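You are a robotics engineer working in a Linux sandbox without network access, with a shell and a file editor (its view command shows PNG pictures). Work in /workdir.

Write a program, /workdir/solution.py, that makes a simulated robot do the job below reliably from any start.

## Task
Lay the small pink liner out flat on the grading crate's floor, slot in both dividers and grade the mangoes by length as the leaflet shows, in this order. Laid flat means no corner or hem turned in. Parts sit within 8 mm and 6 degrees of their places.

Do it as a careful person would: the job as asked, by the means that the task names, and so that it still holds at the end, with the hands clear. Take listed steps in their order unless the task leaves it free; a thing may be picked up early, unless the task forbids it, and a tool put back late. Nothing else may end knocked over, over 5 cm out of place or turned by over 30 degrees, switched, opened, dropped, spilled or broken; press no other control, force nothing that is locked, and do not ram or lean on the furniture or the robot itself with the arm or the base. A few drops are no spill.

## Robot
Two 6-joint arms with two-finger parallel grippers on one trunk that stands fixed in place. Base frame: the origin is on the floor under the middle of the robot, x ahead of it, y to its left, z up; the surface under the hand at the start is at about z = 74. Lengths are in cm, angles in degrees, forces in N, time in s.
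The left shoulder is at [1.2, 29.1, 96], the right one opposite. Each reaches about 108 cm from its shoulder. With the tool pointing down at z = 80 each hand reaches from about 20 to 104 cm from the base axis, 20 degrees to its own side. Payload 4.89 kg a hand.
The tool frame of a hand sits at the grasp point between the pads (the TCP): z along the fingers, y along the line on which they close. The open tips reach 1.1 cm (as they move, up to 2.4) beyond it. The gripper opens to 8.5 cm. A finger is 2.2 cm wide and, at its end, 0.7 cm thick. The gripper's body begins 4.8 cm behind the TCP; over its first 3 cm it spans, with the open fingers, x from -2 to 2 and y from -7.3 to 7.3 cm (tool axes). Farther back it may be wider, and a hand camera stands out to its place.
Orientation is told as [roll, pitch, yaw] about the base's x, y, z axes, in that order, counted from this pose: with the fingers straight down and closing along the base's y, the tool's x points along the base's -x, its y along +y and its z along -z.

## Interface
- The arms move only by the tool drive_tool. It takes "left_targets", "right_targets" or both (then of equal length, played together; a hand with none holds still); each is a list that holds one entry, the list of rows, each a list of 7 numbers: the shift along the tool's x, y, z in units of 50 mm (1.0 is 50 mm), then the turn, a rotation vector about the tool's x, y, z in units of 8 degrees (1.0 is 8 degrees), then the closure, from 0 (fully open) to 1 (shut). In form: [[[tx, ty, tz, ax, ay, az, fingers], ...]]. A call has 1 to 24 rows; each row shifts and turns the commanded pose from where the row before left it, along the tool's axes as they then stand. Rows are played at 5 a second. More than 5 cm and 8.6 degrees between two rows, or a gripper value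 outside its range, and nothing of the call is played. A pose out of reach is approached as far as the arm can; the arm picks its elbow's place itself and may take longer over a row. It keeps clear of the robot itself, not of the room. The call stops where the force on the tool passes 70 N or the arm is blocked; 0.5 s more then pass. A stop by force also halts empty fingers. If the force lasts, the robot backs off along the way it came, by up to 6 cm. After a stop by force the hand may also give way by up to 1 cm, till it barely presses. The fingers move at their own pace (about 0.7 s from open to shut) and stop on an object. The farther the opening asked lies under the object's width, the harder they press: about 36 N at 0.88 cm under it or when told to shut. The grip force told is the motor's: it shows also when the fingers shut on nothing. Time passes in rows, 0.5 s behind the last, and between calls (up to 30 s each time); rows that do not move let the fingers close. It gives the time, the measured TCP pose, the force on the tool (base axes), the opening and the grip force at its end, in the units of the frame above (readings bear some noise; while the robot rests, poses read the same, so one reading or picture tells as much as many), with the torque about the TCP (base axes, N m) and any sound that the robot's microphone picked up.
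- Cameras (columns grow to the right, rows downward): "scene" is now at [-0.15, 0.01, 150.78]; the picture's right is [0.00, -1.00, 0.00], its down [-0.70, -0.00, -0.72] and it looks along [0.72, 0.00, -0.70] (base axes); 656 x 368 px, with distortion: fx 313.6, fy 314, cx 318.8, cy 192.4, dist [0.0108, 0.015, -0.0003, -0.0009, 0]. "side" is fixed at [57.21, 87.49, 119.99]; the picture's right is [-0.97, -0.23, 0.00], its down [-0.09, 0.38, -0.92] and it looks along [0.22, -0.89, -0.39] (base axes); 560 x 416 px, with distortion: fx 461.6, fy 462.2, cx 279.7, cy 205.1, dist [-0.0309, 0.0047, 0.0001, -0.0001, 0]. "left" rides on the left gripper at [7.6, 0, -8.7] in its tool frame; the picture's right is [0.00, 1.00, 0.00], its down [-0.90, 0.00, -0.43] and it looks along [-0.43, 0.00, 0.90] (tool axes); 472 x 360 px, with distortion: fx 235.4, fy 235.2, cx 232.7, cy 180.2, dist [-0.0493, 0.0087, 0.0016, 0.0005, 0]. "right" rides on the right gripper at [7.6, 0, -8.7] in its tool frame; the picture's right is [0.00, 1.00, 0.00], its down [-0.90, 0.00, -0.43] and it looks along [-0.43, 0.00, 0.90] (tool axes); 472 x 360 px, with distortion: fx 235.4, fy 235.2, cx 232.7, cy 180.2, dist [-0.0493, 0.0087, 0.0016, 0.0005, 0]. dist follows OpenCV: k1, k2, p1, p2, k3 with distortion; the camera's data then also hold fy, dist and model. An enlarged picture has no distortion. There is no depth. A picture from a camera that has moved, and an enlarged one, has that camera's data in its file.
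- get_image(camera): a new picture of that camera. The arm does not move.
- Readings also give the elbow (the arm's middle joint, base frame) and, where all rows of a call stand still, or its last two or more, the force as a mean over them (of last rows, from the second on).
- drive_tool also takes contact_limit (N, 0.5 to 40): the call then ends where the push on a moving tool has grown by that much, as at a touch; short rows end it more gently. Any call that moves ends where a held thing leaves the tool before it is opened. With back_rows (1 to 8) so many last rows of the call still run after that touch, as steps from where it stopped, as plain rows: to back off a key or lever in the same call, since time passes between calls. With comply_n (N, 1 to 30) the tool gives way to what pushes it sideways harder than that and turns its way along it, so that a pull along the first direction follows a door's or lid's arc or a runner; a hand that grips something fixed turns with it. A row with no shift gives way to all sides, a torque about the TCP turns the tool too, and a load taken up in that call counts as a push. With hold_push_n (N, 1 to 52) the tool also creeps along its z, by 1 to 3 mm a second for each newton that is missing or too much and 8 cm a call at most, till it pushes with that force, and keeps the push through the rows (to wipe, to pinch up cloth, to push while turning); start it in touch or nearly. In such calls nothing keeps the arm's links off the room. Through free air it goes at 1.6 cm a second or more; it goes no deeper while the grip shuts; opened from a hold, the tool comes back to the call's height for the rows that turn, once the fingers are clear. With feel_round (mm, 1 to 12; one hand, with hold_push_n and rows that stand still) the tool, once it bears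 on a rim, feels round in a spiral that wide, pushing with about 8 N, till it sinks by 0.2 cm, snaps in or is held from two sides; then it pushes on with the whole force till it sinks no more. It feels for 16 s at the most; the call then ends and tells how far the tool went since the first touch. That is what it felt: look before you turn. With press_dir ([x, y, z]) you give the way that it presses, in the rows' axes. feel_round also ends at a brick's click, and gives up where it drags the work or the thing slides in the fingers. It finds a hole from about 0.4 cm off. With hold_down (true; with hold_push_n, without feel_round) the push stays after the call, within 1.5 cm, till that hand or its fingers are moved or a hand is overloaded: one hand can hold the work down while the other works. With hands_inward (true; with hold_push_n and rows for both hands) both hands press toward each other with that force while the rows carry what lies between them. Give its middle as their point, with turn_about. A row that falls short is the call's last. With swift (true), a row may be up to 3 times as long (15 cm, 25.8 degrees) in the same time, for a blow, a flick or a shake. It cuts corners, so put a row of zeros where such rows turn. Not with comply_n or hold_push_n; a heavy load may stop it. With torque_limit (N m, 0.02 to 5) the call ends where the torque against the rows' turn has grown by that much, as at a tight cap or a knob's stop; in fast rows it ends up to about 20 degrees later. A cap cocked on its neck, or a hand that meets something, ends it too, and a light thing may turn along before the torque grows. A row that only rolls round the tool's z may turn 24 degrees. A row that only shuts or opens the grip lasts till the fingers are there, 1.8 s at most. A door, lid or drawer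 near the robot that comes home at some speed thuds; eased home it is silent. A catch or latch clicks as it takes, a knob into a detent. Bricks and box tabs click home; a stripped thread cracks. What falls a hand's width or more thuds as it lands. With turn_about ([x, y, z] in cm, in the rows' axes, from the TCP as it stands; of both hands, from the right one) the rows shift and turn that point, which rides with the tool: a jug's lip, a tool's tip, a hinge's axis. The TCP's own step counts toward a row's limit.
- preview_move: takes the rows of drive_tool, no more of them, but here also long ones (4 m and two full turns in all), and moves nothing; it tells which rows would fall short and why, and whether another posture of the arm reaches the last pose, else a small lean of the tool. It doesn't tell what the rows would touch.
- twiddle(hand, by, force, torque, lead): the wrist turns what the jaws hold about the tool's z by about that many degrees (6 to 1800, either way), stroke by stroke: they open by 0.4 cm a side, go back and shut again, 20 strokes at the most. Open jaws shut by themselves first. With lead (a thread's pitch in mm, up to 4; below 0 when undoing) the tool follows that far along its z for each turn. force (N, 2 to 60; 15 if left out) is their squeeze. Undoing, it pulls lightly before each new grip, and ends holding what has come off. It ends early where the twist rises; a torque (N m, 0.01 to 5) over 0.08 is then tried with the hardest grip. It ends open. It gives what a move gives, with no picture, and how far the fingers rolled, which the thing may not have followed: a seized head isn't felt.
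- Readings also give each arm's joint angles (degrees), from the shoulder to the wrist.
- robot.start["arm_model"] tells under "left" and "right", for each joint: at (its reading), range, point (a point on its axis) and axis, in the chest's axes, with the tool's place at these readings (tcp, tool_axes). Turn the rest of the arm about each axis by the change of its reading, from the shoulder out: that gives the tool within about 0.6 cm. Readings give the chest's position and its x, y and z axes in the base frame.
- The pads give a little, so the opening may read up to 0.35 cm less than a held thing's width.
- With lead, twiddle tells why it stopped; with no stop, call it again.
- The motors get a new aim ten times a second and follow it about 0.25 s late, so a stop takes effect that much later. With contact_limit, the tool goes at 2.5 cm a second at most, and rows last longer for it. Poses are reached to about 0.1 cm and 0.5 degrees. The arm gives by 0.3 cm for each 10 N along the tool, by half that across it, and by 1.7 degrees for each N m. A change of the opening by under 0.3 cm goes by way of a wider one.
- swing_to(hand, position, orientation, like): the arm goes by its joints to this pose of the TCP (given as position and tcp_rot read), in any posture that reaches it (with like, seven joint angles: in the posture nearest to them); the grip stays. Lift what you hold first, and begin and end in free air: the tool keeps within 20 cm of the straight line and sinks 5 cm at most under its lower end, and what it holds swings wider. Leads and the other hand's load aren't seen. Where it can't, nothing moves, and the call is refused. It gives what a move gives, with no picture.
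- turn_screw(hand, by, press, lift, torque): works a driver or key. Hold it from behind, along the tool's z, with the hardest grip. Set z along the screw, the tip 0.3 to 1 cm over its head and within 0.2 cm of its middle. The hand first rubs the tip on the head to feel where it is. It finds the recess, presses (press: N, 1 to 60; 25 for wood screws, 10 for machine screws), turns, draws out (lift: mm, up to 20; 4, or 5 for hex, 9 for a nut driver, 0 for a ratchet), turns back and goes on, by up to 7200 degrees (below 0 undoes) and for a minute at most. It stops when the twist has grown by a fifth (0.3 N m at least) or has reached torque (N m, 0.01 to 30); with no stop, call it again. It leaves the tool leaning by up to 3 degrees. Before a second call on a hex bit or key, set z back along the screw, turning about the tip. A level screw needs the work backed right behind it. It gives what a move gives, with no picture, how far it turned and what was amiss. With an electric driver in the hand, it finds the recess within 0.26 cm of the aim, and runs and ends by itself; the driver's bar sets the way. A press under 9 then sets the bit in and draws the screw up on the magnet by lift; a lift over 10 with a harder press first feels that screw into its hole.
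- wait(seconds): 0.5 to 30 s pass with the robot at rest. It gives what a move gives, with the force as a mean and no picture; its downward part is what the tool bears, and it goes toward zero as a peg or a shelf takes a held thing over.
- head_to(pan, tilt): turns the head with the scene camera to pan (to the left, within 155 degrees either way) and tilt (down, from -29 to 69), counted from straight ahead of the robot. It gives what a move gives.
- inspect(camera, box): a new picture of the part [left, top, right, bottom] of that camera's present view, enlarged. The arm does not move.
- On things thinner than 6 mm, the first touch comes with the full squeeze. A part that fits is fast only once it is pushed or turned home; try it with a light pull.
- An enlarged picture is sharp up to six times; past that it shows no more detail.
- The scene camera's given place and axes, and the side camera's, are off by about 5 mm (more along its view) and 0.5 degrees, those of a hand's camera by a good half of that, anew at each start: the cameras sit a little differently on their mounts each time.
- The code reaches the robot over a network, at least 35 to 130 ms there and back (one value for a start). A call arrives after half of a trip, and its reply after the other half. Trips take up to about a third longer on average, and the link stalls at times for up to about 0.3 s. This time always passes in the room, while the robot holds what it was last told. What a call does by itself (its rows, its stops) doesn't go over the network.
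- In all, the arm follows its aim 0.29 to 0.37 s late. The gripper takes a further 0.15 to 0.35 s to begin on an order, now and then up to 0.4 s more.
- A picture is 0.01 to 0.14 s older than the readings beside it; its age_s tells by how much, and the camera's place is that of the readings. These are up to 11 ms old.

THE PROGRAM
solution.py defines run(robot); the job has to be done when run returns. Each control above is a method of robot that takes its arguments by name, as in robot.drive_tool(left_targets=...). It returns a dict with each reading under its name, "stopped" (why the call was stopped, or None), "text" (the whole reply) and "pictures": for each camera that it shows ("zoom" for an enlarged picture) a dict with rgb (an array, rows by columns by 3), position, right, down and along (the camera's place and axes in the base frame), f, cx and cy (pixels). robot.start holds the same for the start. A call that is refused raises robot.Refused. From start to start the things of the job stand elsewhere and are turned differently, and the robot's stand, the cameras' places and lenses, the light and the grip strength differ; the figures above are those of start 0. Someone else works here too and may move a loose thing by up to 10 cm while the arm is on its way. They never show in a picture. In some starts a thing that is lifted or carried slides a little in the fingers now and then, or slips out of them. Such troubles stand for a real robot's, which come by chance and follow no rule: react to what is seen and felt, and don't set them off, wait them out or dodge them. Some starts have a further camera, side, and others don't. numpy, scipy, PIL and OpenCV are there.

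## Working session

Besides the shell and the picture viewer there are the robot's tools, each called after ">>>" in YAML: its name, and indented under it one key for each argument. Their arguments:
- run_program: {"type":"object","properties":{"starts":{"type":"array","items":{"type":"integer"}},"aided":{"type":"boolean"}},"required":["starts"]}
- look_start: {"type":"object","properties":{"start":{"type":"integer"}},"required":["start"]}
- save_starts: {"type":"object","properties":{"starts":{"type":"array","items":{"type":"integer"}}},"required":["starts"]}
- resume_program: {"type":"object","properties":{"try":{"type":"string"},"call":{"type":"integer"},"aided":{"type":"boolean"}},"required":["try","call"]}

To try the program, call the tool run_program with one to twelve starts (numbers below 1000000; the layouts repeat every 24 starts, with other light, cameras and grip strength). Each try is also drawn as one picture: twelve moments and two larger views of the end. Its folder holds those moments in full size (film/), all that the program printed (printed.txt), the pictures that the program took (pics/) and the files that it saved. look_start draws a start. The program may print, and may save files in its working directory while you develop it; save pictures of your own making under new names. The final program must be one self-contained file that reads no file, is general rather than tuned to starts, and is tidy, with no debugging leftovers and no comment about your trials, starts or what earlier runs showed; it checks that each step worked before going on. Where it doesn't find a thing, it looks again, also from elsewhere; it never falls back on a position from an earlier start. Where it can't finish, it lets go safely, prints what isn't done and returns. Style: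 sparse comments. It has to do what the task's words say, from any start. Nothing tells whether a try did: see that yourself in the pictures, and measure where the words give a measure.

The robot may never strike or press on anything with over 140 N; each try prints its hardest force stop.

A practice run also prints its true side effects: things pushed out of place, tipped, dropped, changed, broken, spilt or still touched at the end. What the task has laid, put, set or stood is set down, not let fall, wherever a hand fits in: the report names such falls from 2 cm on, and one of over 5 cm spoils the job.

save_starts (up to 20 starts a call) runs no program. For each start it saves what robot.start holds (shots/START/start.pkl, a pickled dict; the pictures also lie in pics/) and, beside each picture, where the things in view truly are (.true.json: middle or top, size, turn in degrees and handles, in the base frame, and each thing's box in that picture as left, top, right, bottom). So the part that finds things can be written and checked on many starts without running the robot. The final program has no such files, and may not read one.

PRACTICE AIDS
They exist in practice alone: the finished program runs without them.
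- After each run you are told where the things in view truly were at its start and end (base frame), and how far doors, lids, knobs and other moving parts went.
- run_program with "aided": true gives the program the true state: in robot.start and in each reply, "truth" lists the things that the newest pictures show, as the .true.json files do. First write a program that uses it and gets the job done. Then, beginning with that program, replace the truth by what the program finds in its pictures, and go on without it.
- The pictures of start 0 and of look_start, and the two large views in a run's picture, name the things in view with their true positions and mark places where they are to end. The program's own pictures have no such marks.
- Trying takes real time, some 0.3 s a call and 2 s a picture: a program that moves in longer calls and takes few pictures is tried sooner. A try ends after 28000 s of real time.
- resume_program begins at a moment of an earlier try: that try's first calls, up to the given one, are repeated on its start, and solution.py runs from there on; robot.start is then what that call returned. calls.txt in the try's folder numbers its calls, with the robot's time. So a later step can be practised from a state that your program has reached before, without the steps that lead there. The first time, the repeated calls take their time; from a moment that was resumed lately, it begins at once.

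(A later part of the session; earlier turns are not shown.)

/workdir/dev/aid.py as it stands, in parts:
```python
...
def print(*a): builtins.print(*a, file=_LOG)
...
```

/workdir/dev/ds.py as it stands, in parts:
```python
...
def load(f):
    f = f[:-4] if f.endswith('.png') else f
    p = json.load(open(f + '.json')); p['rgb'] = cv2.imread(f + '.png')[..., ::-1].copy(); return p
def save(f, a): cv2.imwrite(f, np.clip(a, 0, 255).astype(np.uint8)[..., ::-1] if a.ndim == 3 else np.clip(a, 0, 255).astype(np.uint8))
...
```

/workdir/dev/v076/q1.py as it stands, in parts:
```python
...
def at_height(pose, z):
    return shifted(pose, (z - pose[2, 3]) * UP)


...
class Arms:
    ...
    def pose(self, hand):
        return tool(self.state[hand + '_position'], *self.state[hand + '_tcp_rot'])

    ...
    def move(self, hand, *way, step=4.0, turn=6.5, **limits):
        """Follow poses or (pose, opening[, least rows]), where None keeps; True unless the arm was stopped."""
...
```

View /workdir/runs/076_start319/film.png

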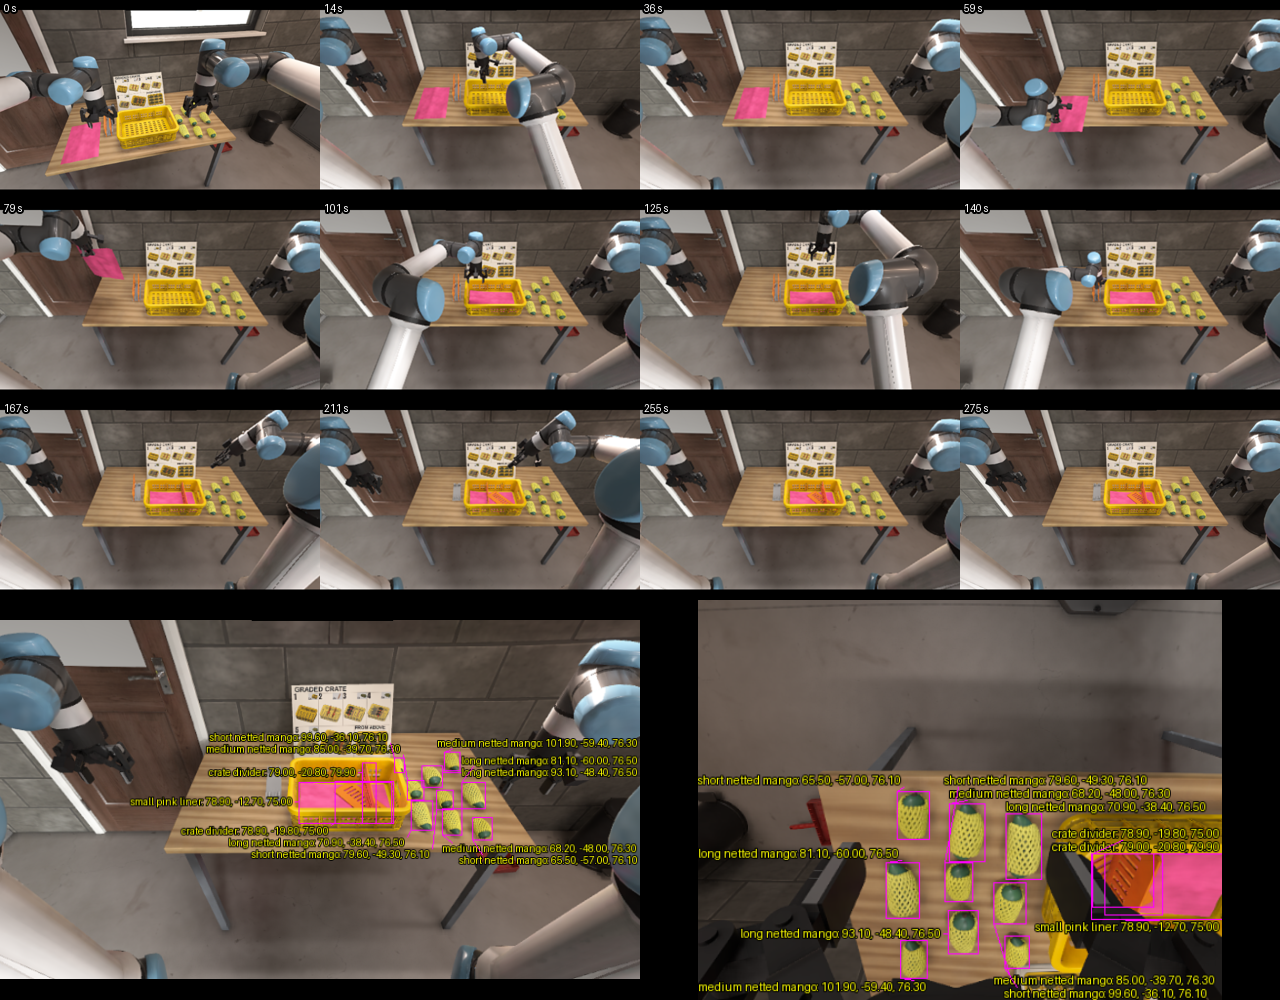

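```bash
cd /workdir; python3 -c "
from PIL import Image
import glob
fs=['070_right','072_right','078_left','087_right','098_right','103_left','111_right','122_right']
W=Image.new('RGB',(472*4,360*2))
for i,f in enumerate(fs):
    W.paste(Image.open('runs/076_start319/pics/'+f+'.png').convert('RGB'),(472*(i%4),360*(i//4)))
W.save('/tmp/m.png')
"; sed -n 45,60p runs/076_start319/calls.txt; ls runs/076_start319/ runs/076_start319/film; ls runs/076_start319/pics | head -40
```

```text
45 111.0 s drive_tool
46 111.0 s get_image
47 113.5 s drive_tool
48 113.5 s get_image
49 118.1 s drive_tool
50 120.5 s drive_tool
51 121.8 s drive_tool
52 124.7 s drive_tool
53 124.7 s get_image
54 126.4 s drive_tool
55 126.5 s get_image
56 130.2 s drive_tool
57 131.2 s head_to
58 131.3 s get_image
59 134.8 s drive_tool
60 134.9 s get_image
runs/076_start319/:
calls.txt
film
film.png
pics
printed.txt
solution.py

runs/076_start319/film:
00_0s.png
01_14s.png
02_36s.png
03_59s.png
04_79s.png
05_101s.png
06_125s.png
07_140s.png
08_167s.png
09_211s.png
10_255s.png
11_275s.png
000_left.json
000_left.png
000_right.json
000_right.png
000_scene.json
000_scene.png
000_side.json
000_side.png
005_scene.json
005_scene.png
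007_right.json
007_right.png
010_right.json
010_right.png
013_right.json
013_right.png
017_left.json
017_left.png
019_left.json
019_left.png
023_scene.json
023_scene.png
025_left.json
025_left.png
027_left.json
027_left.png
034_left.json
034_left.png
045_right.json
045_right.png
061_right.json
061_right.png
063_right.json
063_right.png
070_right.json
070_right.png
072_right.json
072_right.png
076_scene.json
076_scene.png
```

View /tmp/m.png

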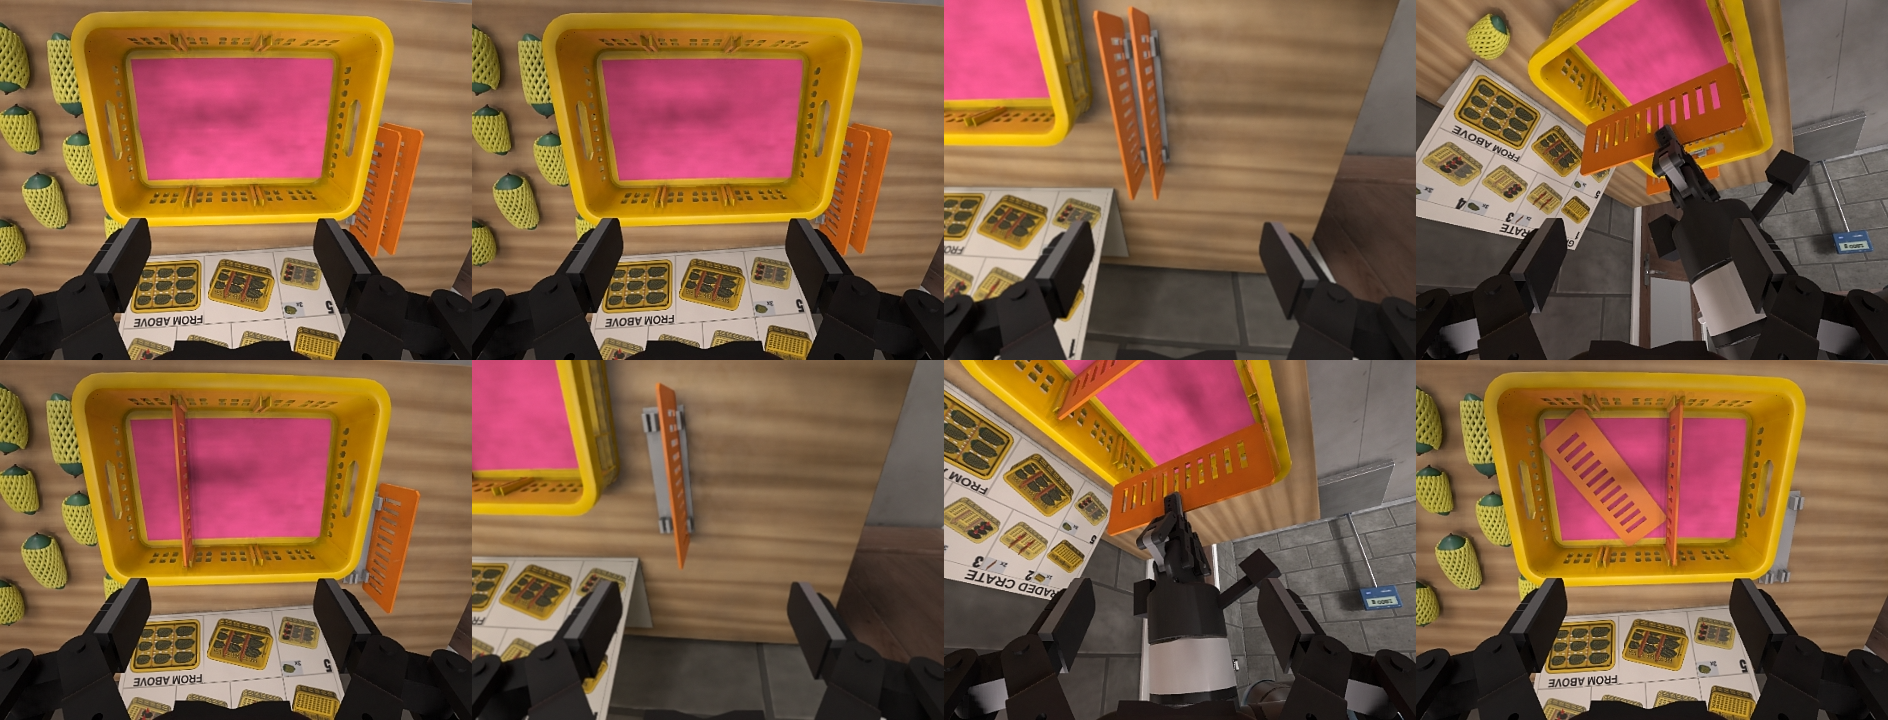

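```bash
cd /workdir; python3 -c "
from PIL import Image
R='runs/076_start319/'
W=Image.new('RGB',(1800,1260))
for i,f in enumerate(['film/08_167s','film/09_211s']):
    im=Image.open(R+f+'.png').convert('RGB'); w,h=im.size; print(im.size)
    W.paste(im.crop((int(w*.35),int(h*.2),int(w*.8),int(h*.68))).resize((900,540),Image.LANCZOS),(900*i,0))
for i,f in enumerate(['pics/111_right','pics/131_left']):
    W.paste(Image.open(R+f+'.png').convert('RGB').resize((900,686),Image.LANCZOS),(900*i,540))
W.save('/tmp/m.png')
"; cat dev/dbg.py | head -100
```

```text
(640, 400)
(640, 400)


import pickle, builtins, sys, functools, time as _time
_LOG = open('log.txt', 'w', buffering=1)
_S = dict(log=[], truth=[], t=0.0, job=None, n=0, calls=0)
def L(*a): builtins.print('%5.0f' % _S['t'], *a, file=_LOG)
def _p(P): return 'None' if P is None else '(%.2f %.2f %.1f %.1f)' % (*P[:3, 3], yaw_of(P))
def _true(name, near=None):
    out = []
    for t in _S['truth']:
        if name not in t['name']: continue
        if 'own_corners' in t:
            K = np.array(t['own_corners']); d = K[1] + K[2] - K[0] - K[3]
            out.append((level(*K.mean(0), np.degrees(np.arctan2(d[1], d[0]))), 'z%.1f open%.2f' % (t['top_z'], t['lies_open'])))
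        elif 'top' in t: out.append((level(*t['top'][:2], 0, t['yaw']), ''))
        else: out.append((level(*t['centre'], t['yaw']), t['name'][:3] + ' t%d' % t['tilt']))
    return min(out, key=lambda o: apart(o[0], near)) if out else None
def _err(name, P, period=180):
    o = None if P is None else _true(name, P)
    if o is None: return _p(P)
    return _p(P) + ' err[%.2f %.2f %.2f %.1f] %s' % (*local(o[0], P[:3, 3]), wrap(yaw_of(P) - yaw_of(o[0]), period), o[1])
class _Robot:
    def __init__(s, r): s.r = r; s.start = r.start; s.Refused = r.Refused
    def __getattr__(s, name):
        def call(**k):
            r = getattr(s.r, name)(**k); _S['calls'] += 1
            _S['t'] = r.get('time_s', _S['t'])
            if name == 'drive_tool' and (r['stopped'] or 'reach' in r['text'] or 'body' in r['text']):
                h = 'left' if 'left_targets' in k else 'right'
                L('  !', h, 'call', _S['calls'], sys._getframe(2).f_code.co_name, repr(r['stopped'])[:110], '' if r['stopped'] else r['text'][:160].replace('\n', ' '), r[h + '_position'], r[h + '_force'])
            if name == 'get_image':
                _S['truth'] = r.get('truth', []); _S['n'] += 1; a = _S['job'].arms
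                f = sys._getframe(2)
                while f.f_code.co_name in ('view', 'view_from', 'look', 'inner'): f = f.f_back
                _S['log'].append(dict(tag=f.f_code.co_name, camera=k['camera'], truth=_S['truth'], call=_S['calls'], tools={h: a.pose(h) for h in SHOULDER}, widths={h: a.width(h) for h in SHOULDER},
                                      mounts=dict(_S['job'].eyes.mounts), scene=pickle.dumps(dict(crate=_S['job'].scene.crate, slotted=_S['job'].scene.slotted, mangoes=[(m.grade.name, m.pose, m.side) for m in _S['job'].scene.mangoes]))))
            return r
        return call
def _wrap(owner, name, show):
    f = owner[name] if isinstance(owner, dict) else getattr(owner, name)
    def inner(*a, **k):
        r = f(*a, **k)
        try: L('c%d p%d' % (_S['calls'], _S['n'] - 1), name, show(r, *a))
        except Exception as x: L(name, 'LOGFAIL', repr(x))
        return r
    if isinstance(owner, dict): owner[name] = inner
    else: setattr(owner, name, inner)
_G = globals(); _fits = []
_bf = best_fit
def best_fit(*a, **k):
    r = _bf(*a, **k); _fits.append(r); del _fits[:-1]; return r
_f0 = fit
def fit(*a, **k):
    r = _f0(*a, **k); who = sys._getframe(1).f_code.co_name
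    if who in ('slide', 'take_mango', 'look_into_bay'): L('  fit', who, 'sup %.2f seen %.2f shift %.2f turn %.1f' % (r.support, r.in_sight, apart(r.pose, a[2]), wrap(yaw_of(r.pose) - yaw_of(a[2]))))
    return r
_sup = lambda: 'sup %.2f seen %.2f' % (_fits[-1].support, _fits[-1].in_sight)
_wrap(_G, 'see_crate', lambda r, *a: _err('floor', r) + ' ' + _sup())
_wrap(_G, 'floor_holes', lambda r, *a: len(r[0]))
_wrap(_G, 'calibrate', lambda r, *a: r and _err('floor', r[0]))
_wrap(Job, 'orient_crate', lambda r, *a: _err('floor', r, 360))
_wrap(_G, 'see_flat_liner', lambda r, *a: _err('liner', r) + ' ' + _sup())
_wrap(_G, 'see_table_edge', lambda r, *a: _p(r))
_wrap(Job, 'scoop', lambda r, j, *a: (r, j.arms.width('left')))
_wrap(_G, 'see_spare_dividers', lambda r, *a: [_err('divider', p) for p in r])
_wrap(_G, 'slot_filled', lambda r, v, s: (bool(r), _err('divider', s)))
_wrap(_G, 'divider_hop', lambda r, s, h, src, x: (h, x, round(float(r.value), 2)))
_wrap(Job, 'take_divider', lambda r, j, s, hop: (r, j.arms.width(hop.hand)))
_wrap(Job, 'see_grasp', lambda r, j, h, g: _err('divider', j.arms.pose(h) @ np.linalg.inv(r)) + ' change %s ' % (np.linalg.inv(r)[:3, 3] - np.linalg.inv(g)[:3, 3]).round(2) + _sup())
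_wrap(Arms, 'touch', lambda r, a, h, *x: '%s left %.2f F %s' % (sys._getframe(2).f_code.co_name, r, a.state[h + '_force']))
_wrap(Arms, 'grip_softly', lambda r, a, h, w: (r, 'w %.2f of %.2f' % (a.width(h), w), a.squeeze(h)))
def _m(m, sc):
    s = m.grade.name[:3] + ('' if m.side > 0 else '~')
    o = _true('mango', m.pose)
    e = '' if o is None else ' e[%.1f %.1f %.0f %s]' % (*local(o[0], m.pose[:3, 3])[:2], wrap(yaw_of(m.pose) - yaw_of(o[0])), o[1] if o[1][:3] != m.grade.name[:3] else o[1][4:])
    if sc.in_crate(m.pose): return s + '<%.2f %.2f %.1f>' % (local(sc.crate, m.pose[:3, 3])[0] - m.grade.bay, local(sc.crate, m.pose[:3, 3])[1], wrap(yaw_of(m.pose) - yaw_of(sc.crate))) + e
    return s + '(%.0f %.0f)' % tuple(m.pose[:2, 3]) + e
_wrap(_G, 'see_mangoes', lambda r, v, sc, b: ' '.join(_m(m, sc) for m in r))
_cm = Job.carry_mango
def _carry(j, m, hop, planner):
    L('CARRY', m.grade.name, _p(m.pose), '->', _p(hop.goal), hop.hand, '%.2f' % hop.value, Rotation.from_matrix(hop.grasp[:3, :3] @ DOWN).as_euler('yxz', degrees=True).round(), 'call', _S['calls'])
    r = _cm(j, m, hop, planner)
    if not r: L('CARRY FAILED')
    return r
Job.carry_mango = _carry
_ji = Job.__init__
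def _init(j, r): _ji(j, r); _S['job'] = j
Job.__init__ = _init
_run = run
def run(robot):
    try: _run(_Robot(robot))
    finally:
        L('END')
        try:
            r = robot.get_image(camera='scene'); _S['log'].append(dict(tag='end', camera='scene', truth=r.get('truth', []), tools={}, widths={}))
        finally: pickle.dump(_S['log'], open('log.pkl', 'wb'))
```

View /tmp/m.png

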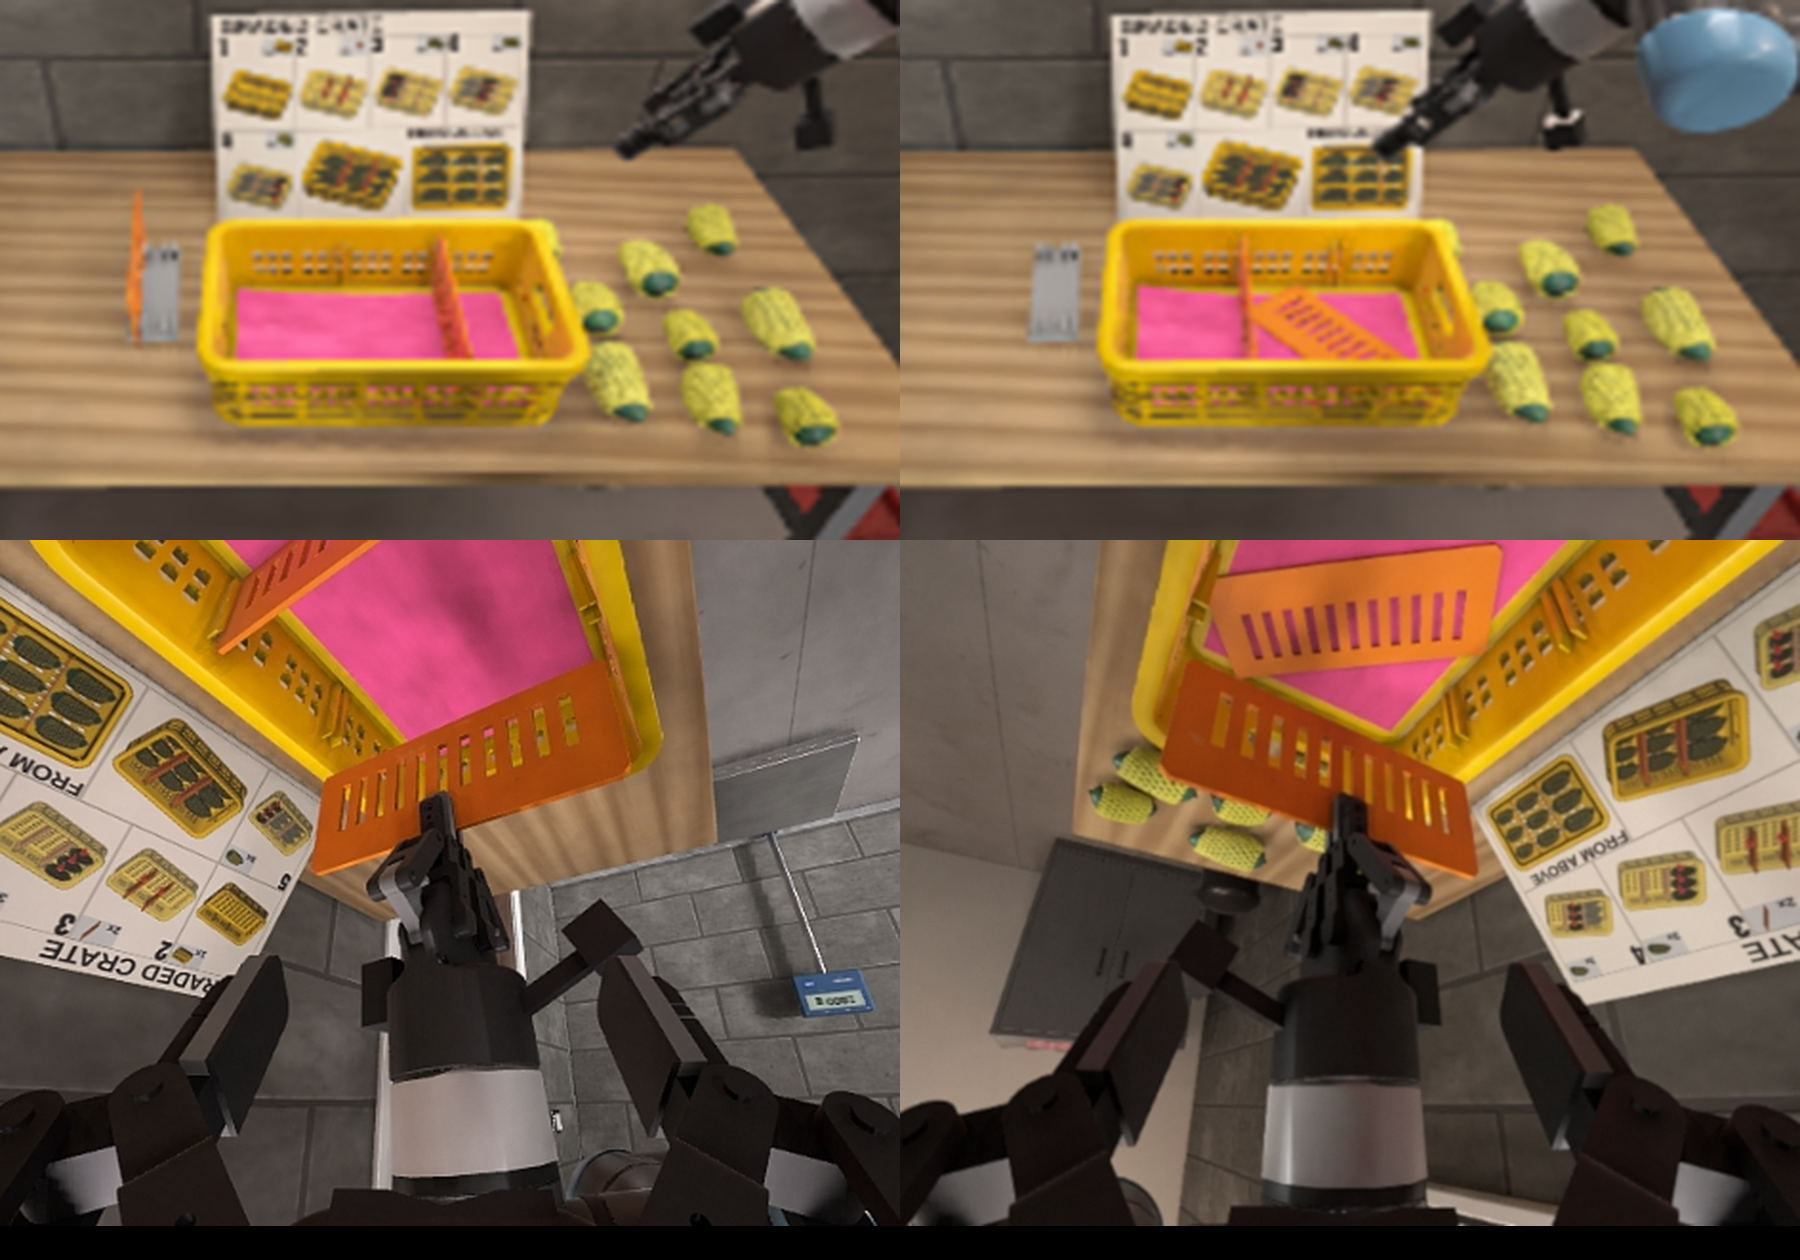

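```bash
cd /workdir; cat > solution.py <<'E'
def run(robot):
    print(robot.start['text'][:700])
    for k in range(2):
        for cam in ('scene', 'right'):
            r = robot.get_image(camera=cam)
            for t in r.get('truth', []):
                if 'divider' in t['name'] or 'floor' in t['name']:
                    print(cam, r['time_s'], t['name'], t.get('centre', t.get('top')), t.get('yaw'), t.get('tilt'))
        robot.wait(seconds=4)
E
python3 -c "
from PIL import Image
R='runs/076_start319/pics/'
W=Image.new('RGB',(1500,1000))
W.paste(Image.open(R+'072_right.png').convert('RGB').crop((130,20,280,220)).resize((750,1000),Image.LANCZOS),(0,0))
W.paste(Image.open(R+'098_right.png').convert('RGB').crop((130,20,280,220)).resize((750,1000),Image.LANCZOS),(750,0))
W.save('/tmp/m.png')"
```

```text
(no output)
```

>>> resume_program:
  try: "076_start319"
  call: 89
  aided: true

```text
start 319: the program crashed; ended at 203 s after 1 calls; force stops 0; side effects: grade divider0 is still touched; picture: runs/077_start319/film.png
truly, at the start (base frame, cm): small pink liner middle [80.0, 30.5, 74.1], its own corners [[63.9, 19.5, 74.0], [96.9, 20.7, 74.0], [96.1, 41.5, 74.0], [63.1, 40.4, 74.0]], 100% lying open; grading crate's floor top [79.0, -13.0, 74.8], turned -90.0 degrees; crate divider middle [90.6, 16.1, 79.1], turned 3.0 degrees; crate divider middle [90.8, 12.5, 79.1], turned 3.0 degrees; long netted mango middle [70.9, -38.4, 76.5], turned 3.0 degrees; long netted mango middle [93.1, -48.4, 76.5], turned -179.0 degrees; long netted mango middle [81.1, -60.0, 76.5], turned 4.0 degrees; medium netted mango middle [85.0, -39.7, 76.3], turned 178.0 degrees; medium netted mango middle [68.2, -48.0, 76.3], turned -6.0 degrees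; medium netted mango middle [101.9, -59.4, 76.3], turned -3.0 degrees; short netted mango middle [99.6, -36.1, 76.1], turned 2.0 degrees; short netted mango middle [79.6, -49.3, 76.1], turned -180.0 degrees; short netted mango middle [65.5, -57.0, 76.1], turned 178.0 degrees; grading crate middle [79.0, -13.0, 79.5], turned -90.0 degrees
truly, at the end (base frame, cm): small pink liner middle [78.9, -12.7, 75.0], its own corners [[68.2, 3.6, 74.8], [68.6, -29.4, 74.8], [89.5, -29.1, 74.8], [89.0, 3.9, 76.1]], 100% lying open; grading crate's floor top [79.0, -12.9, 74.8], turned -90.0 degrees; crate divider middle [79.2, -9.1, 80.2], turned 0.0 degrees; crate divider middle [79.0, -22.2, 96.0], turned 25.0 degrees; long netted mango middle [70.9, -38.4, 76.5], turned 3.0 degrees; long netted mango middle [93.1, -48.4, 76.5], turned -179.0 degrees; long netted mango middle [81.1, -60.0, 76.5], turned 4.0 degrees; medium netted mango middle [85.0, -39.7, 76.3], turned 178.0 degrees; medium netted mango middle [68.2, -48.0, 76.3], turned -6.0 degrees; medium netted mango middle [101.9, -59.4, 76.3], turned -3.0 degrees; short netted mango middle [99.6, -36.1, 76.1], turned 2.0 degrees; short netted mango middle [79.6, -49.3, 76.1], turned -180.0 degrees; short netted mango middle [65.5, -57.0, 76.1], turned 178.0 degrees; grading crate middle [79.0, -12.9, 79.5], turned -90.0 degrees; divider holder middle [90.7, 14.3, 75.1], turned 3.0 degrees; grading leaflet middle [116.6, -13.8, 87.3], turned -88.0 degrees
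time_s: 202.4
left_position: [79.34, -9.09, 84.6]
left_tcp_rot: [-0.3, -5.5, -0.2]
left_force: [1.2, 1.3, -0.7]
left_ft_torque: [0.13, 0.02, -0.03]
left_gripper_width: 0.4
left_gripper_force: 19.6
left_joint angles: [26.8, 63.2, 0.0, 37.7, 105.9, 92.2, 26.5]
left_elbow: [39.37, 24.21, 115.17]
right_position: [72.07, -20.64, 110.52]
right_tcp_rot: [0.2, -38.1, 59.0]
right_force: [0.2, 0.2, 0.9]
right_ft_torque: [-0.02, 0.01, 0.01]
right_gripper_width: 8.54
right_gripper_force: 0.1
right_joint angles: [-4.8, 14.2, 0.0, 91.9, 124.9, 56.3, -58.2]
right_elbow: [16.39, -42.16, 137.27]
left joints allow a turn about the tool's z of: [200.0, -140.0]
chest position: [0.01, -0.0, 96.0]
chest axes: [[1
Traceback (most recent call last):
  File "solution.py", line 8, in run
    print(cam, r['time_s'], t['name'], t.get('centre', t.get('top')), t.get('yaw'), t.get('tilt'))
               ~^^^^^^^^^^
KeyError: 'time_s'
```

View /tmp/m.png

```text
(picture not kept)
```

```bash
cd /workdir; cat dev/q1.py > solution.py; cat >> solution.py <<'E'

def run(robot):
    arms = Arms(robot)
    def show(tag):
        r = robot.get_image(camera='scene')
        out = []
        for t in r.get('truth', []):
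            if 'divider' in t['name'] and 'holder' not in t['name'] or 'floor' in t['name']:
                out.append((t.get('centre', t.get('top')), t.get('yaw'), t.get('tilt')))
            if 'liner' in t['name']:
                out.append(('top', t['top_z'], [c[2] for c in t['own_corners']]))
        print(tag, arms.state['left_position'], arms.state['left_force'], out)
    show('start')
    here = arms.pose('left')
    for z in (92, 89, 87, 85.5, 85.0, 84.6, 84.4, 84.2):
        arms.move('left', at_height(here, z), step=0.5)
        show(z)
E
```

```text
(no output)
```

>>> resume_program:
  try: "076_start319"
  call: 88
  aided: true

```text
start 319: the program ran to its end; ended at 209 s after 17 calls; force stops 0; side effects: grade divider0 is still touched; picture: runs/078_start319/film.png
truly, at the start (base frame, cm): small pink liner middle [80.0, 30.5, 74.1], its own corners [[63.9, 19.5, 74.0], [96.9, 20.7, 74.0], [96.1, 41.5, 74.0], [63.1, 40.4, 74.0]], 100% lying open; grading crate's floor top [79.0, -13.0, 74.8], turned -90.0 degrees; crate divider middle [90.6, 16.1, 79.1], turned 3.0 degrees; crate divider middle [90.8, 12.5, 79.1], turned 3.0 degrees; long netted mango middle [70.9, -38.4, 76.5], turned 3.0 degrees; long netted mango middle [93.1, -48.4, 76.5], turned -179.0 degrees; long netted mango middle [81.1, -60.0, 76.5], turned 4.0 degrees; medium netted mango middle [85.0, -39.7, 76.3], turned 178.0 degrees; medium netted mango middle [68.2, -48.0, 76.3], turned -6.0 degrees; medium netted mango middle [101.9, -59.4, 76.3], turned -3.0 degrees; short netted mango middle [99.6, -36.1, 76.1], turned 2.0 degrees; short netted mango middle [79.6, -49.3, 76.1], turned -180.0 degrees; short netted mango middle [65.5, -57.0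, 76.1], turned 178.0 degrees; grading crate middle [79.0, -13.0, 79.5], turned -90.0 degrees
truly, at the end (base frame, cm): small pink liner middle [78.9, -12.7, 75.0], its own corners [[68.2, 3.6, 74.8], [68.6, -29.4, 74.8], [89.6, -29.1, 74.8], [88.9, 3.8, 76.3]], 100% lying open; grading crate's floor top [79.0, -13.0, 74.8], turned -90.0 degrees; crate divider middle [79.0, -9.1, 79.7], turned 0.0 degrees; crate divider middle [79.1, -20.8, 79.5], turned 0.0 degrees; long netted mango middle [70.9, -38.4, 76.5], turned 3.0 degrees; long netted mango middle [93.1, -48.4, 76.5], turned -179.0 degrees; long netted mango middle [81.1, -60.0, 76.5], turned 4.0 degrees; medium netted mango middle [85.0, -39.7, 76.3], turned 178.0 degrees; medium netted mango middle [68.2, -48.0, 76.3], turned -6.0 degrees; medium netted mango middle [101.9, -59.4, 76.3], turned -3.0 degrees; short netted mango middle [99.6, -36.1, 76.1], turned 2.0 degrees; short netted mango middle [79.6, -49.3, 76.1], turned -180.0 degrees; short netted mango middle [65.5, -57.0, 76.1], turned 178.0 degrees; grading crate middle [79.0, -13.0, 79.5], turned -90.0 degrees; divider holder middle [90.7, 14.3, 75.1], turned 3.0 degrees; grading leaflet middle [116.6, -13.8, 87.3], turned -88.0 degrees
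start [79.13, -9.08, 96.29] [1.1, -0.1, -0.9] [('top', 76.6, [74.8, 74.8, 74.8, 76.2]), ([79.0, -12.9, 74.8], -90.0, None), ([79.0, -9.1, 91.9], 0.0, 1), ([79.1, -20.8, 79.5], 0.0, 0)]
92 [79.15, -8.95, 92.01] [0.4, -0.9, -0.3] [('top', 76.6, [74.8, 74.8, 74.8, 76.2]), ([79.0, -12.9, 74.8], -90.0, None), ([79.0, -8.9, 87.7], 0.0, 1), ([79.1, -20.8, 79.5], 0.0, 0)]
89 [79.18, -9.16, 88.87] [0.7, 0.2, -0.9] [('top', 76.6, [74.8, 74.8, 74.8, 76.2]), ([79.0, -12.9, 74.8], -90.0, None), ([79.1, -9.1, 84.5], 0.0, 1), ([79.1, -20.8, 79.5], 0.0, 0)]
87 [79.09, -9.13, 87.03] [-0.1, 0.8, -0.9] [('top', 76.6, [74.8, 74.8, 74.8, 76.2]), ([79.0, -12.9, 74.8], -90.0, None), ([79.0, -9.1, 82.7], 0.0, 1), ([79.1, -20.8, 79.5], 0.0, 0)]
85.5 [79.16, -9.11, 85.55] [0.8, -0.3, -1.2] [('top', 76.6, [74.8, 74.8, 74.8, 76.2]), ([79.0, -12.9, 74.8], -90.0, None), ([79.0, -9.0, 81.2], 0.0, 1), ([79.1, -20.8, 79.5], 0.0, 0)]
85.0 [79.16, -8.93, 85.0] [0.4, 0.3, 0.5] [('top', 76.6, [74.8, 74.8, 74.8, 76.2]), ([79.0, -12.9, 74.8], -90.0, None), ([79.0, -8.9, 80.6], 0.0, 1), ([79.1, -20.8, 79.5], 0.0, 0)]
84.6 [79.09, -9.17, 84.59] [0.9, 1.4, -1.3] [('top', 76.6, [74.8, 74.8, 74.8, 76.2]), ([79.0, -12.9, 74.8], -90.0, None), ([79.0, -9.1, 80.2], 0.0, 1), ([79.1, -20.8, 79.5], 0.0, 0)]
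84.4 [79.08, -9.08, 84.52] [0.2, -0.2, -1.7] [('top', 76.6, [74.8, 74.8, 74.8, 76.2]), ([79.0, -13.0, 74.8], -90.0, None), ([79.0, -9.1, 80.1], 0.0, 1), ([79.1, -20.8, 79.5], 0.0, 0)]
84.2 [79.18, -9.07, 84.05] [0.1, -0.1, -0.5] [('top', 76.6, [74.8, 74.8, 74.8, 76.3]), ([79.0, -13.0, 74.8], -90.0, None), ([79.0, -9.1, 79.7], 0.0, 1), ([79.1, -20.8, 79.5], 0.0, 0)]
```

```bash
cd /workdir; cat > solution.py <<'E'
def run(robot):
    for k in range(2):
        r = robot.get_image(camera='scene')
        for t in r.get('truth', []):
            if 'liner' in t['name']:
                print(t['top_z'], t['own_corners'])
        robot.wait(seconds=10)
E
python3 - <<'E'
import pickle,glob,numpy as np
for f in sorted(glob.glob('runs/069_start*/log.pkl')+glob.glob('runs/06[5-8]_start*/log.pkl')):
    L=pickle.load(open(f,'rb')); out=[]
    for e in L:
        if e['tag'] in('locate_crate','slide','end'):
            for t in e['truth']:
                if 'liner' in t['name'] and t['own_corners'][0][2]>74.5: out.append('%s%.1f'%(e['tag'][0],t['top_z']-74.8))
    print(f[5:18],' '.join(out[:12]))
E
```

```text
069_start136/ l44.7 l0.5 s0.5 l0.5 l0.5 l0.4 l0.3 e0.3
069_start142/ l45.3 l0.6 s0.6 l0.6 l0.6 l0.4 l0.3 e0.2
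069_start204/ l44.7 l0.6 s0.6 l0.6 l0.6 l0.4 l0.4 e0.7
069_start211/ l46.8 l1.0 s1.0 l1.0 l1.0 l0.6 l0.4 e0.6
069_start213/ l45.7 l1.1 s1.1 l1.2 l1.2 l1.2 l1.3 e1.0
069_start215/ l45.0 l0.6 s0.6 l0.6 l0.6 l0.6 l0.6 e0.6
069_start218/ l45.8 l1.1 s1.1 l1.4 l1.4 l1.4 l1.4 l1.4 l1.4 e1.4
069_start219/ l45.8 l0.9 s0.9 l0.7 l0.7 l0.5 l0.5 l0.5 e0.8
069_start220/ l45.7 l1.1 s1.1 l1.0 l1.0 l1.1 l1.3 e1.1
069_start221/ l46.0 l1.1 s1.1 l1.2 l1.2 l1.2 l1.4 e1.1
069_start222/ l48.0 l2.6 s2.6 l2.5 l2.5 l3.0 l2.8 e1.4
069_start223/ l44.8 l0.9 s0.9 l0.6 l0.6 l0.4 l0.4 e0.2
```

>>> resume_program:
  try: "076_start319"
  call: 55
  aided: true

```text
start 319: the program ran to its end; ended at 148 s after 4 calls; force stops 0; side effects: none; picture: runs/079_start319/film.png
truly, at the start (base frame, cm): small pink liner middle [80.0, 30.5, 74.1], its own corners [[63.9, 19.5, 74.0], [96.9, 20.7, 74.0], [96.1, 41.5, 74.0], [63.1, 40.4, 74.0]], 100% lying open; grading crate's floor top [79.0, -13.0, 74.8], turned -90.0 degrees; crate divider middle [90.6, 16.1, 79.1], turned 3.0 degrees; crate divider middle [90.8, 12.5, 79.1], turned 3.0 degrees; long netted mango middle [70.9, -38.4, 76.5], turned 3.0 degrees; long netted mango middle [93.1, -48.4, 76.5], turned -179.0 degrees; long netted mango middle [81.1, -60.0, 76.5], turned 4.0 degrees; medium netted mango middle [85.0, -39.7, 76.3], turned 178.0 degrees; medium netted mango middle [68.2, -48.0, 76.3], turned -6.0 degrees; medium netted mango middle [101.9, -59.4, 76.3], turned -3.0 degrees; short netted mango middle [99.6, -36.1, 76.1], turned 2.0 degrees; short netted mango middle [79.6, -49.3, 76.1], turned -180.0 degrees; short netted mango middle [65.5, -57.0, 76.1], turned 178.0 degrees; grading crate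 middle [79.0, -13.0, 79.5], turned -90.0 degrees
truly, at the end (base frame, cm): small pink liner middle [78.9, -12.8, 75.0], its own corners [[68.3, 3.6, 74.8], [68.6, -29.4, 74.8], [89.6, -29.2, 74.8], [89.1, 3.8, 76.1]], 100% lying open; grading crate's floor top [79.0, -13.0, 74.8], turned -90.0 degrees; crate divider middle [90.6, 16.1, 79.1], turned 3.0 degrees; crate divider middle [90.8, 12.5, 79.1], turned 3.0 degrees; long netted mango middle [70.9, -38.4, 76.5], turned 3.0 degrees; long netted mango middle [93.1, -48.4, 76.5], turned -179.0 degrees; long netted mango middle [81.1, -60.0, 76.5], turned 4.0 degrees; medium netted mango middle [85.0, -39.7, 76.3], turned 178.0 degrees; medium netted mango middle [68.2, -48.0, 76.3], turned -6.0 degrees; medium netted mango middle [101.9, -59.4, 76.3], turned -3.0 degrees; short netted mango middle [99.6, -36.1, 76.1], turned 2.0 degrees; short netted mango middle [79.6, -49.3, 76.1], turned -180.0 degrees; short netted mango middle [65.5, -57.0, 76.1], turned 178.0 degrees; grading crate middle [79.0, -13.0, 79.5], turned -90.0 degrees; grading leaflet middle [116.6, -13.8, 87.3], turned -88.0 degrees
76.5 [[68.3, 3.6, 74.8], [68.6, -29.4, 74.8], [89.6, -29.2, 74.8], [89.1, 3.8, 76.1]]
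76.5 [[68.3, 3.6, 74.8], [68.6, -29.4, 74.8], [89.6, -29.2, 74.8], [89.1, 3.8, 76.1]]
```

```bash
cd /workdir; cp dev/v076/solution.py solution.py
```

```text
(no output)
```

```bash
cd /workdir; python3 - <<'E'
import pickle,glob,numpy as np,os
from PIL import Image
W=Image.new('RGB',(472*4,360*3))
for row,s in enumerate((222,218,213)):
    d='runs/069_start%d/'%s
    L=pickle.load(open(d+'log.pkl','rb'))
    pics=[p for p in sorted(glob.glob(d+'pics/*.png')) if not os.path.basename(p).startswith('000')]
    k=0
    for e,p in zip(L,pics):
        for t in e['truth']:
            if 'liner' in t['name'] and t['top_z']<80 and e['tag'] in('locate_crate','see_grasp','slide') and t['own_corners'][0][2]>74.5 and k<4:
                if k==0: print(s,e['call'],t)
                print(s,e['tag'],e['call'],os.path.basename(p),t['top_z'],t['own_corners'])
                W.paste(Image.open(p).convert('RGB'),(472*k,360*row)); k+=1
W.save('/tmp/m.png')
E
```

```text
222 45 {'name': 'small pink liner', 'centre': [83.8, -8.6, 75.1], 'corners': [[72.7, 7.5, 74.8], [74.2, -25.5, 74.8], [95.0, -24.6, 74.8], [93.3, 8.1, 77.4]], 'top_z': 77.4, 'own_corners': [[72.7, 7.5, 74.8], [74.2, -25.5, 74.8], [95.0, -24.6, 74.8], [93.3, 8.1, 77.4]], 'lies_open': 1.0}
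222 locate_crate 45 059_right.png 77.4 [[72.7, 7.5, 74.8], [74.2, -25.5, 74.8], [95.0, -24.6, 74.8], [93.3, 8.1, 77.4]]
222 slide 47 061_right.png 77.4 [[72.7, 7.5, 74.8], [74.2, -25.5, 74.8], [95.0, -24.6, 74.8], [93.3, 8.1, 77.4]]
222 locate_crate 52 068_right.png 77.3 [[73.3, 8.4, 74.8], [73.6, -24.6, 74.8], [94.5, -24.4, 74.8], [94.0, 8.3, 77.3]]
222 locate_crate 54 070_right.png 77.3 [[73.3, 8.4, 74.8], [73.6, -24.6, 74.8], [94.5, -24.4, 74.8], [94.0, 8.3, 77.3]]
218 53 {'name': 'small pink liner', 'centre': [83.9, -2.6, 75.0], 'corners': [[73.5, 13.9, 74.8], [73.4, -19.1, 74.8], [94.3, -19.1, 74.8], [94.2, 13.9, 74.9]], 'top_z': 75.9, 'own_corners': [[73.5, 13.9, 74.8], [73.4, -19.1, 74.8], [94.3, -19.1, 74.8], [94.2, 13.9, 74.9]], 'lies_open': 0.99}
218 locate_crate 53 070_right.png 75.9 [[73.5, 13.9, 74.8], [73.4, -19.1, 74.8], [94.3, -19.1, 74.8], [94.2, 13.9, 74.9]]
218 slide 56 073_right.png 75.9 [[73.5, 13.9, 74.8], [73.4, -19.1, 74.8], [94.3, -19.1, 74.8], [94.2, 13.9, 74.9]]
218 locate_crate 61 080_right.png 76.2 [[73.4, 13.3, 74.8], [73.3, -19.7, 74.8], [94.2, -19.7, 74.8], [94.2, 13.3, 75.6]]
218 locate_crate 63 082_right.png 76.2 [[73.4, 13.3, 74.8], [73.3, -19.7, 74.8], [94.2, -19.7, 74.8], [94.2, 13.3, 75.6]]
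213 46 {'name': 'small pink liner', 'centre': [78.9, -3.8, 75.0], 'corners': [[67.8, -19.8, 74.8], [88.7, -20.6, 74.8], [90.0, 12.3, 75.3], [69.2, 13.2, 74.8]], 'top_z': 75.9, 'own_corners': [[69.2, 13.2, 74.8], [67.8, -19.8, 74.8], [88.7, -20.6, 74.8], [90.0, 12.3, 75.3]], 'lies_open': 1.0}
213 locate_crate 46 061_right.png 75.9 [[69.2, 13.2, 74.8], [67.8, -19.8, 74.8], [88.7, -20.6, 74.8], [90.0, 12.3, 75.3]]
213 slide 48 063_right.png 75.9 [[69.2, 13.2, 74.8], [67.8, -19.8, 74.8], [88.7, -20.6, 74.8], [90.0, 12.3, 75.3]]
213 locate_crate 53 070_right.png 76.0 [[68.4, 13.2, 74.8], [68.6, -19.8, 74.8], [89.6, -19.6, 74.8], [89.2, 13.4, 75.3]]
213 locate_crate 55 072_right.png 76.0 [[68.4, 13.2, 74.8], [68.6, -19.8, 74.8], [89.6, -19.6, 74.8], [89.2, 13.4, 75.3]]
```

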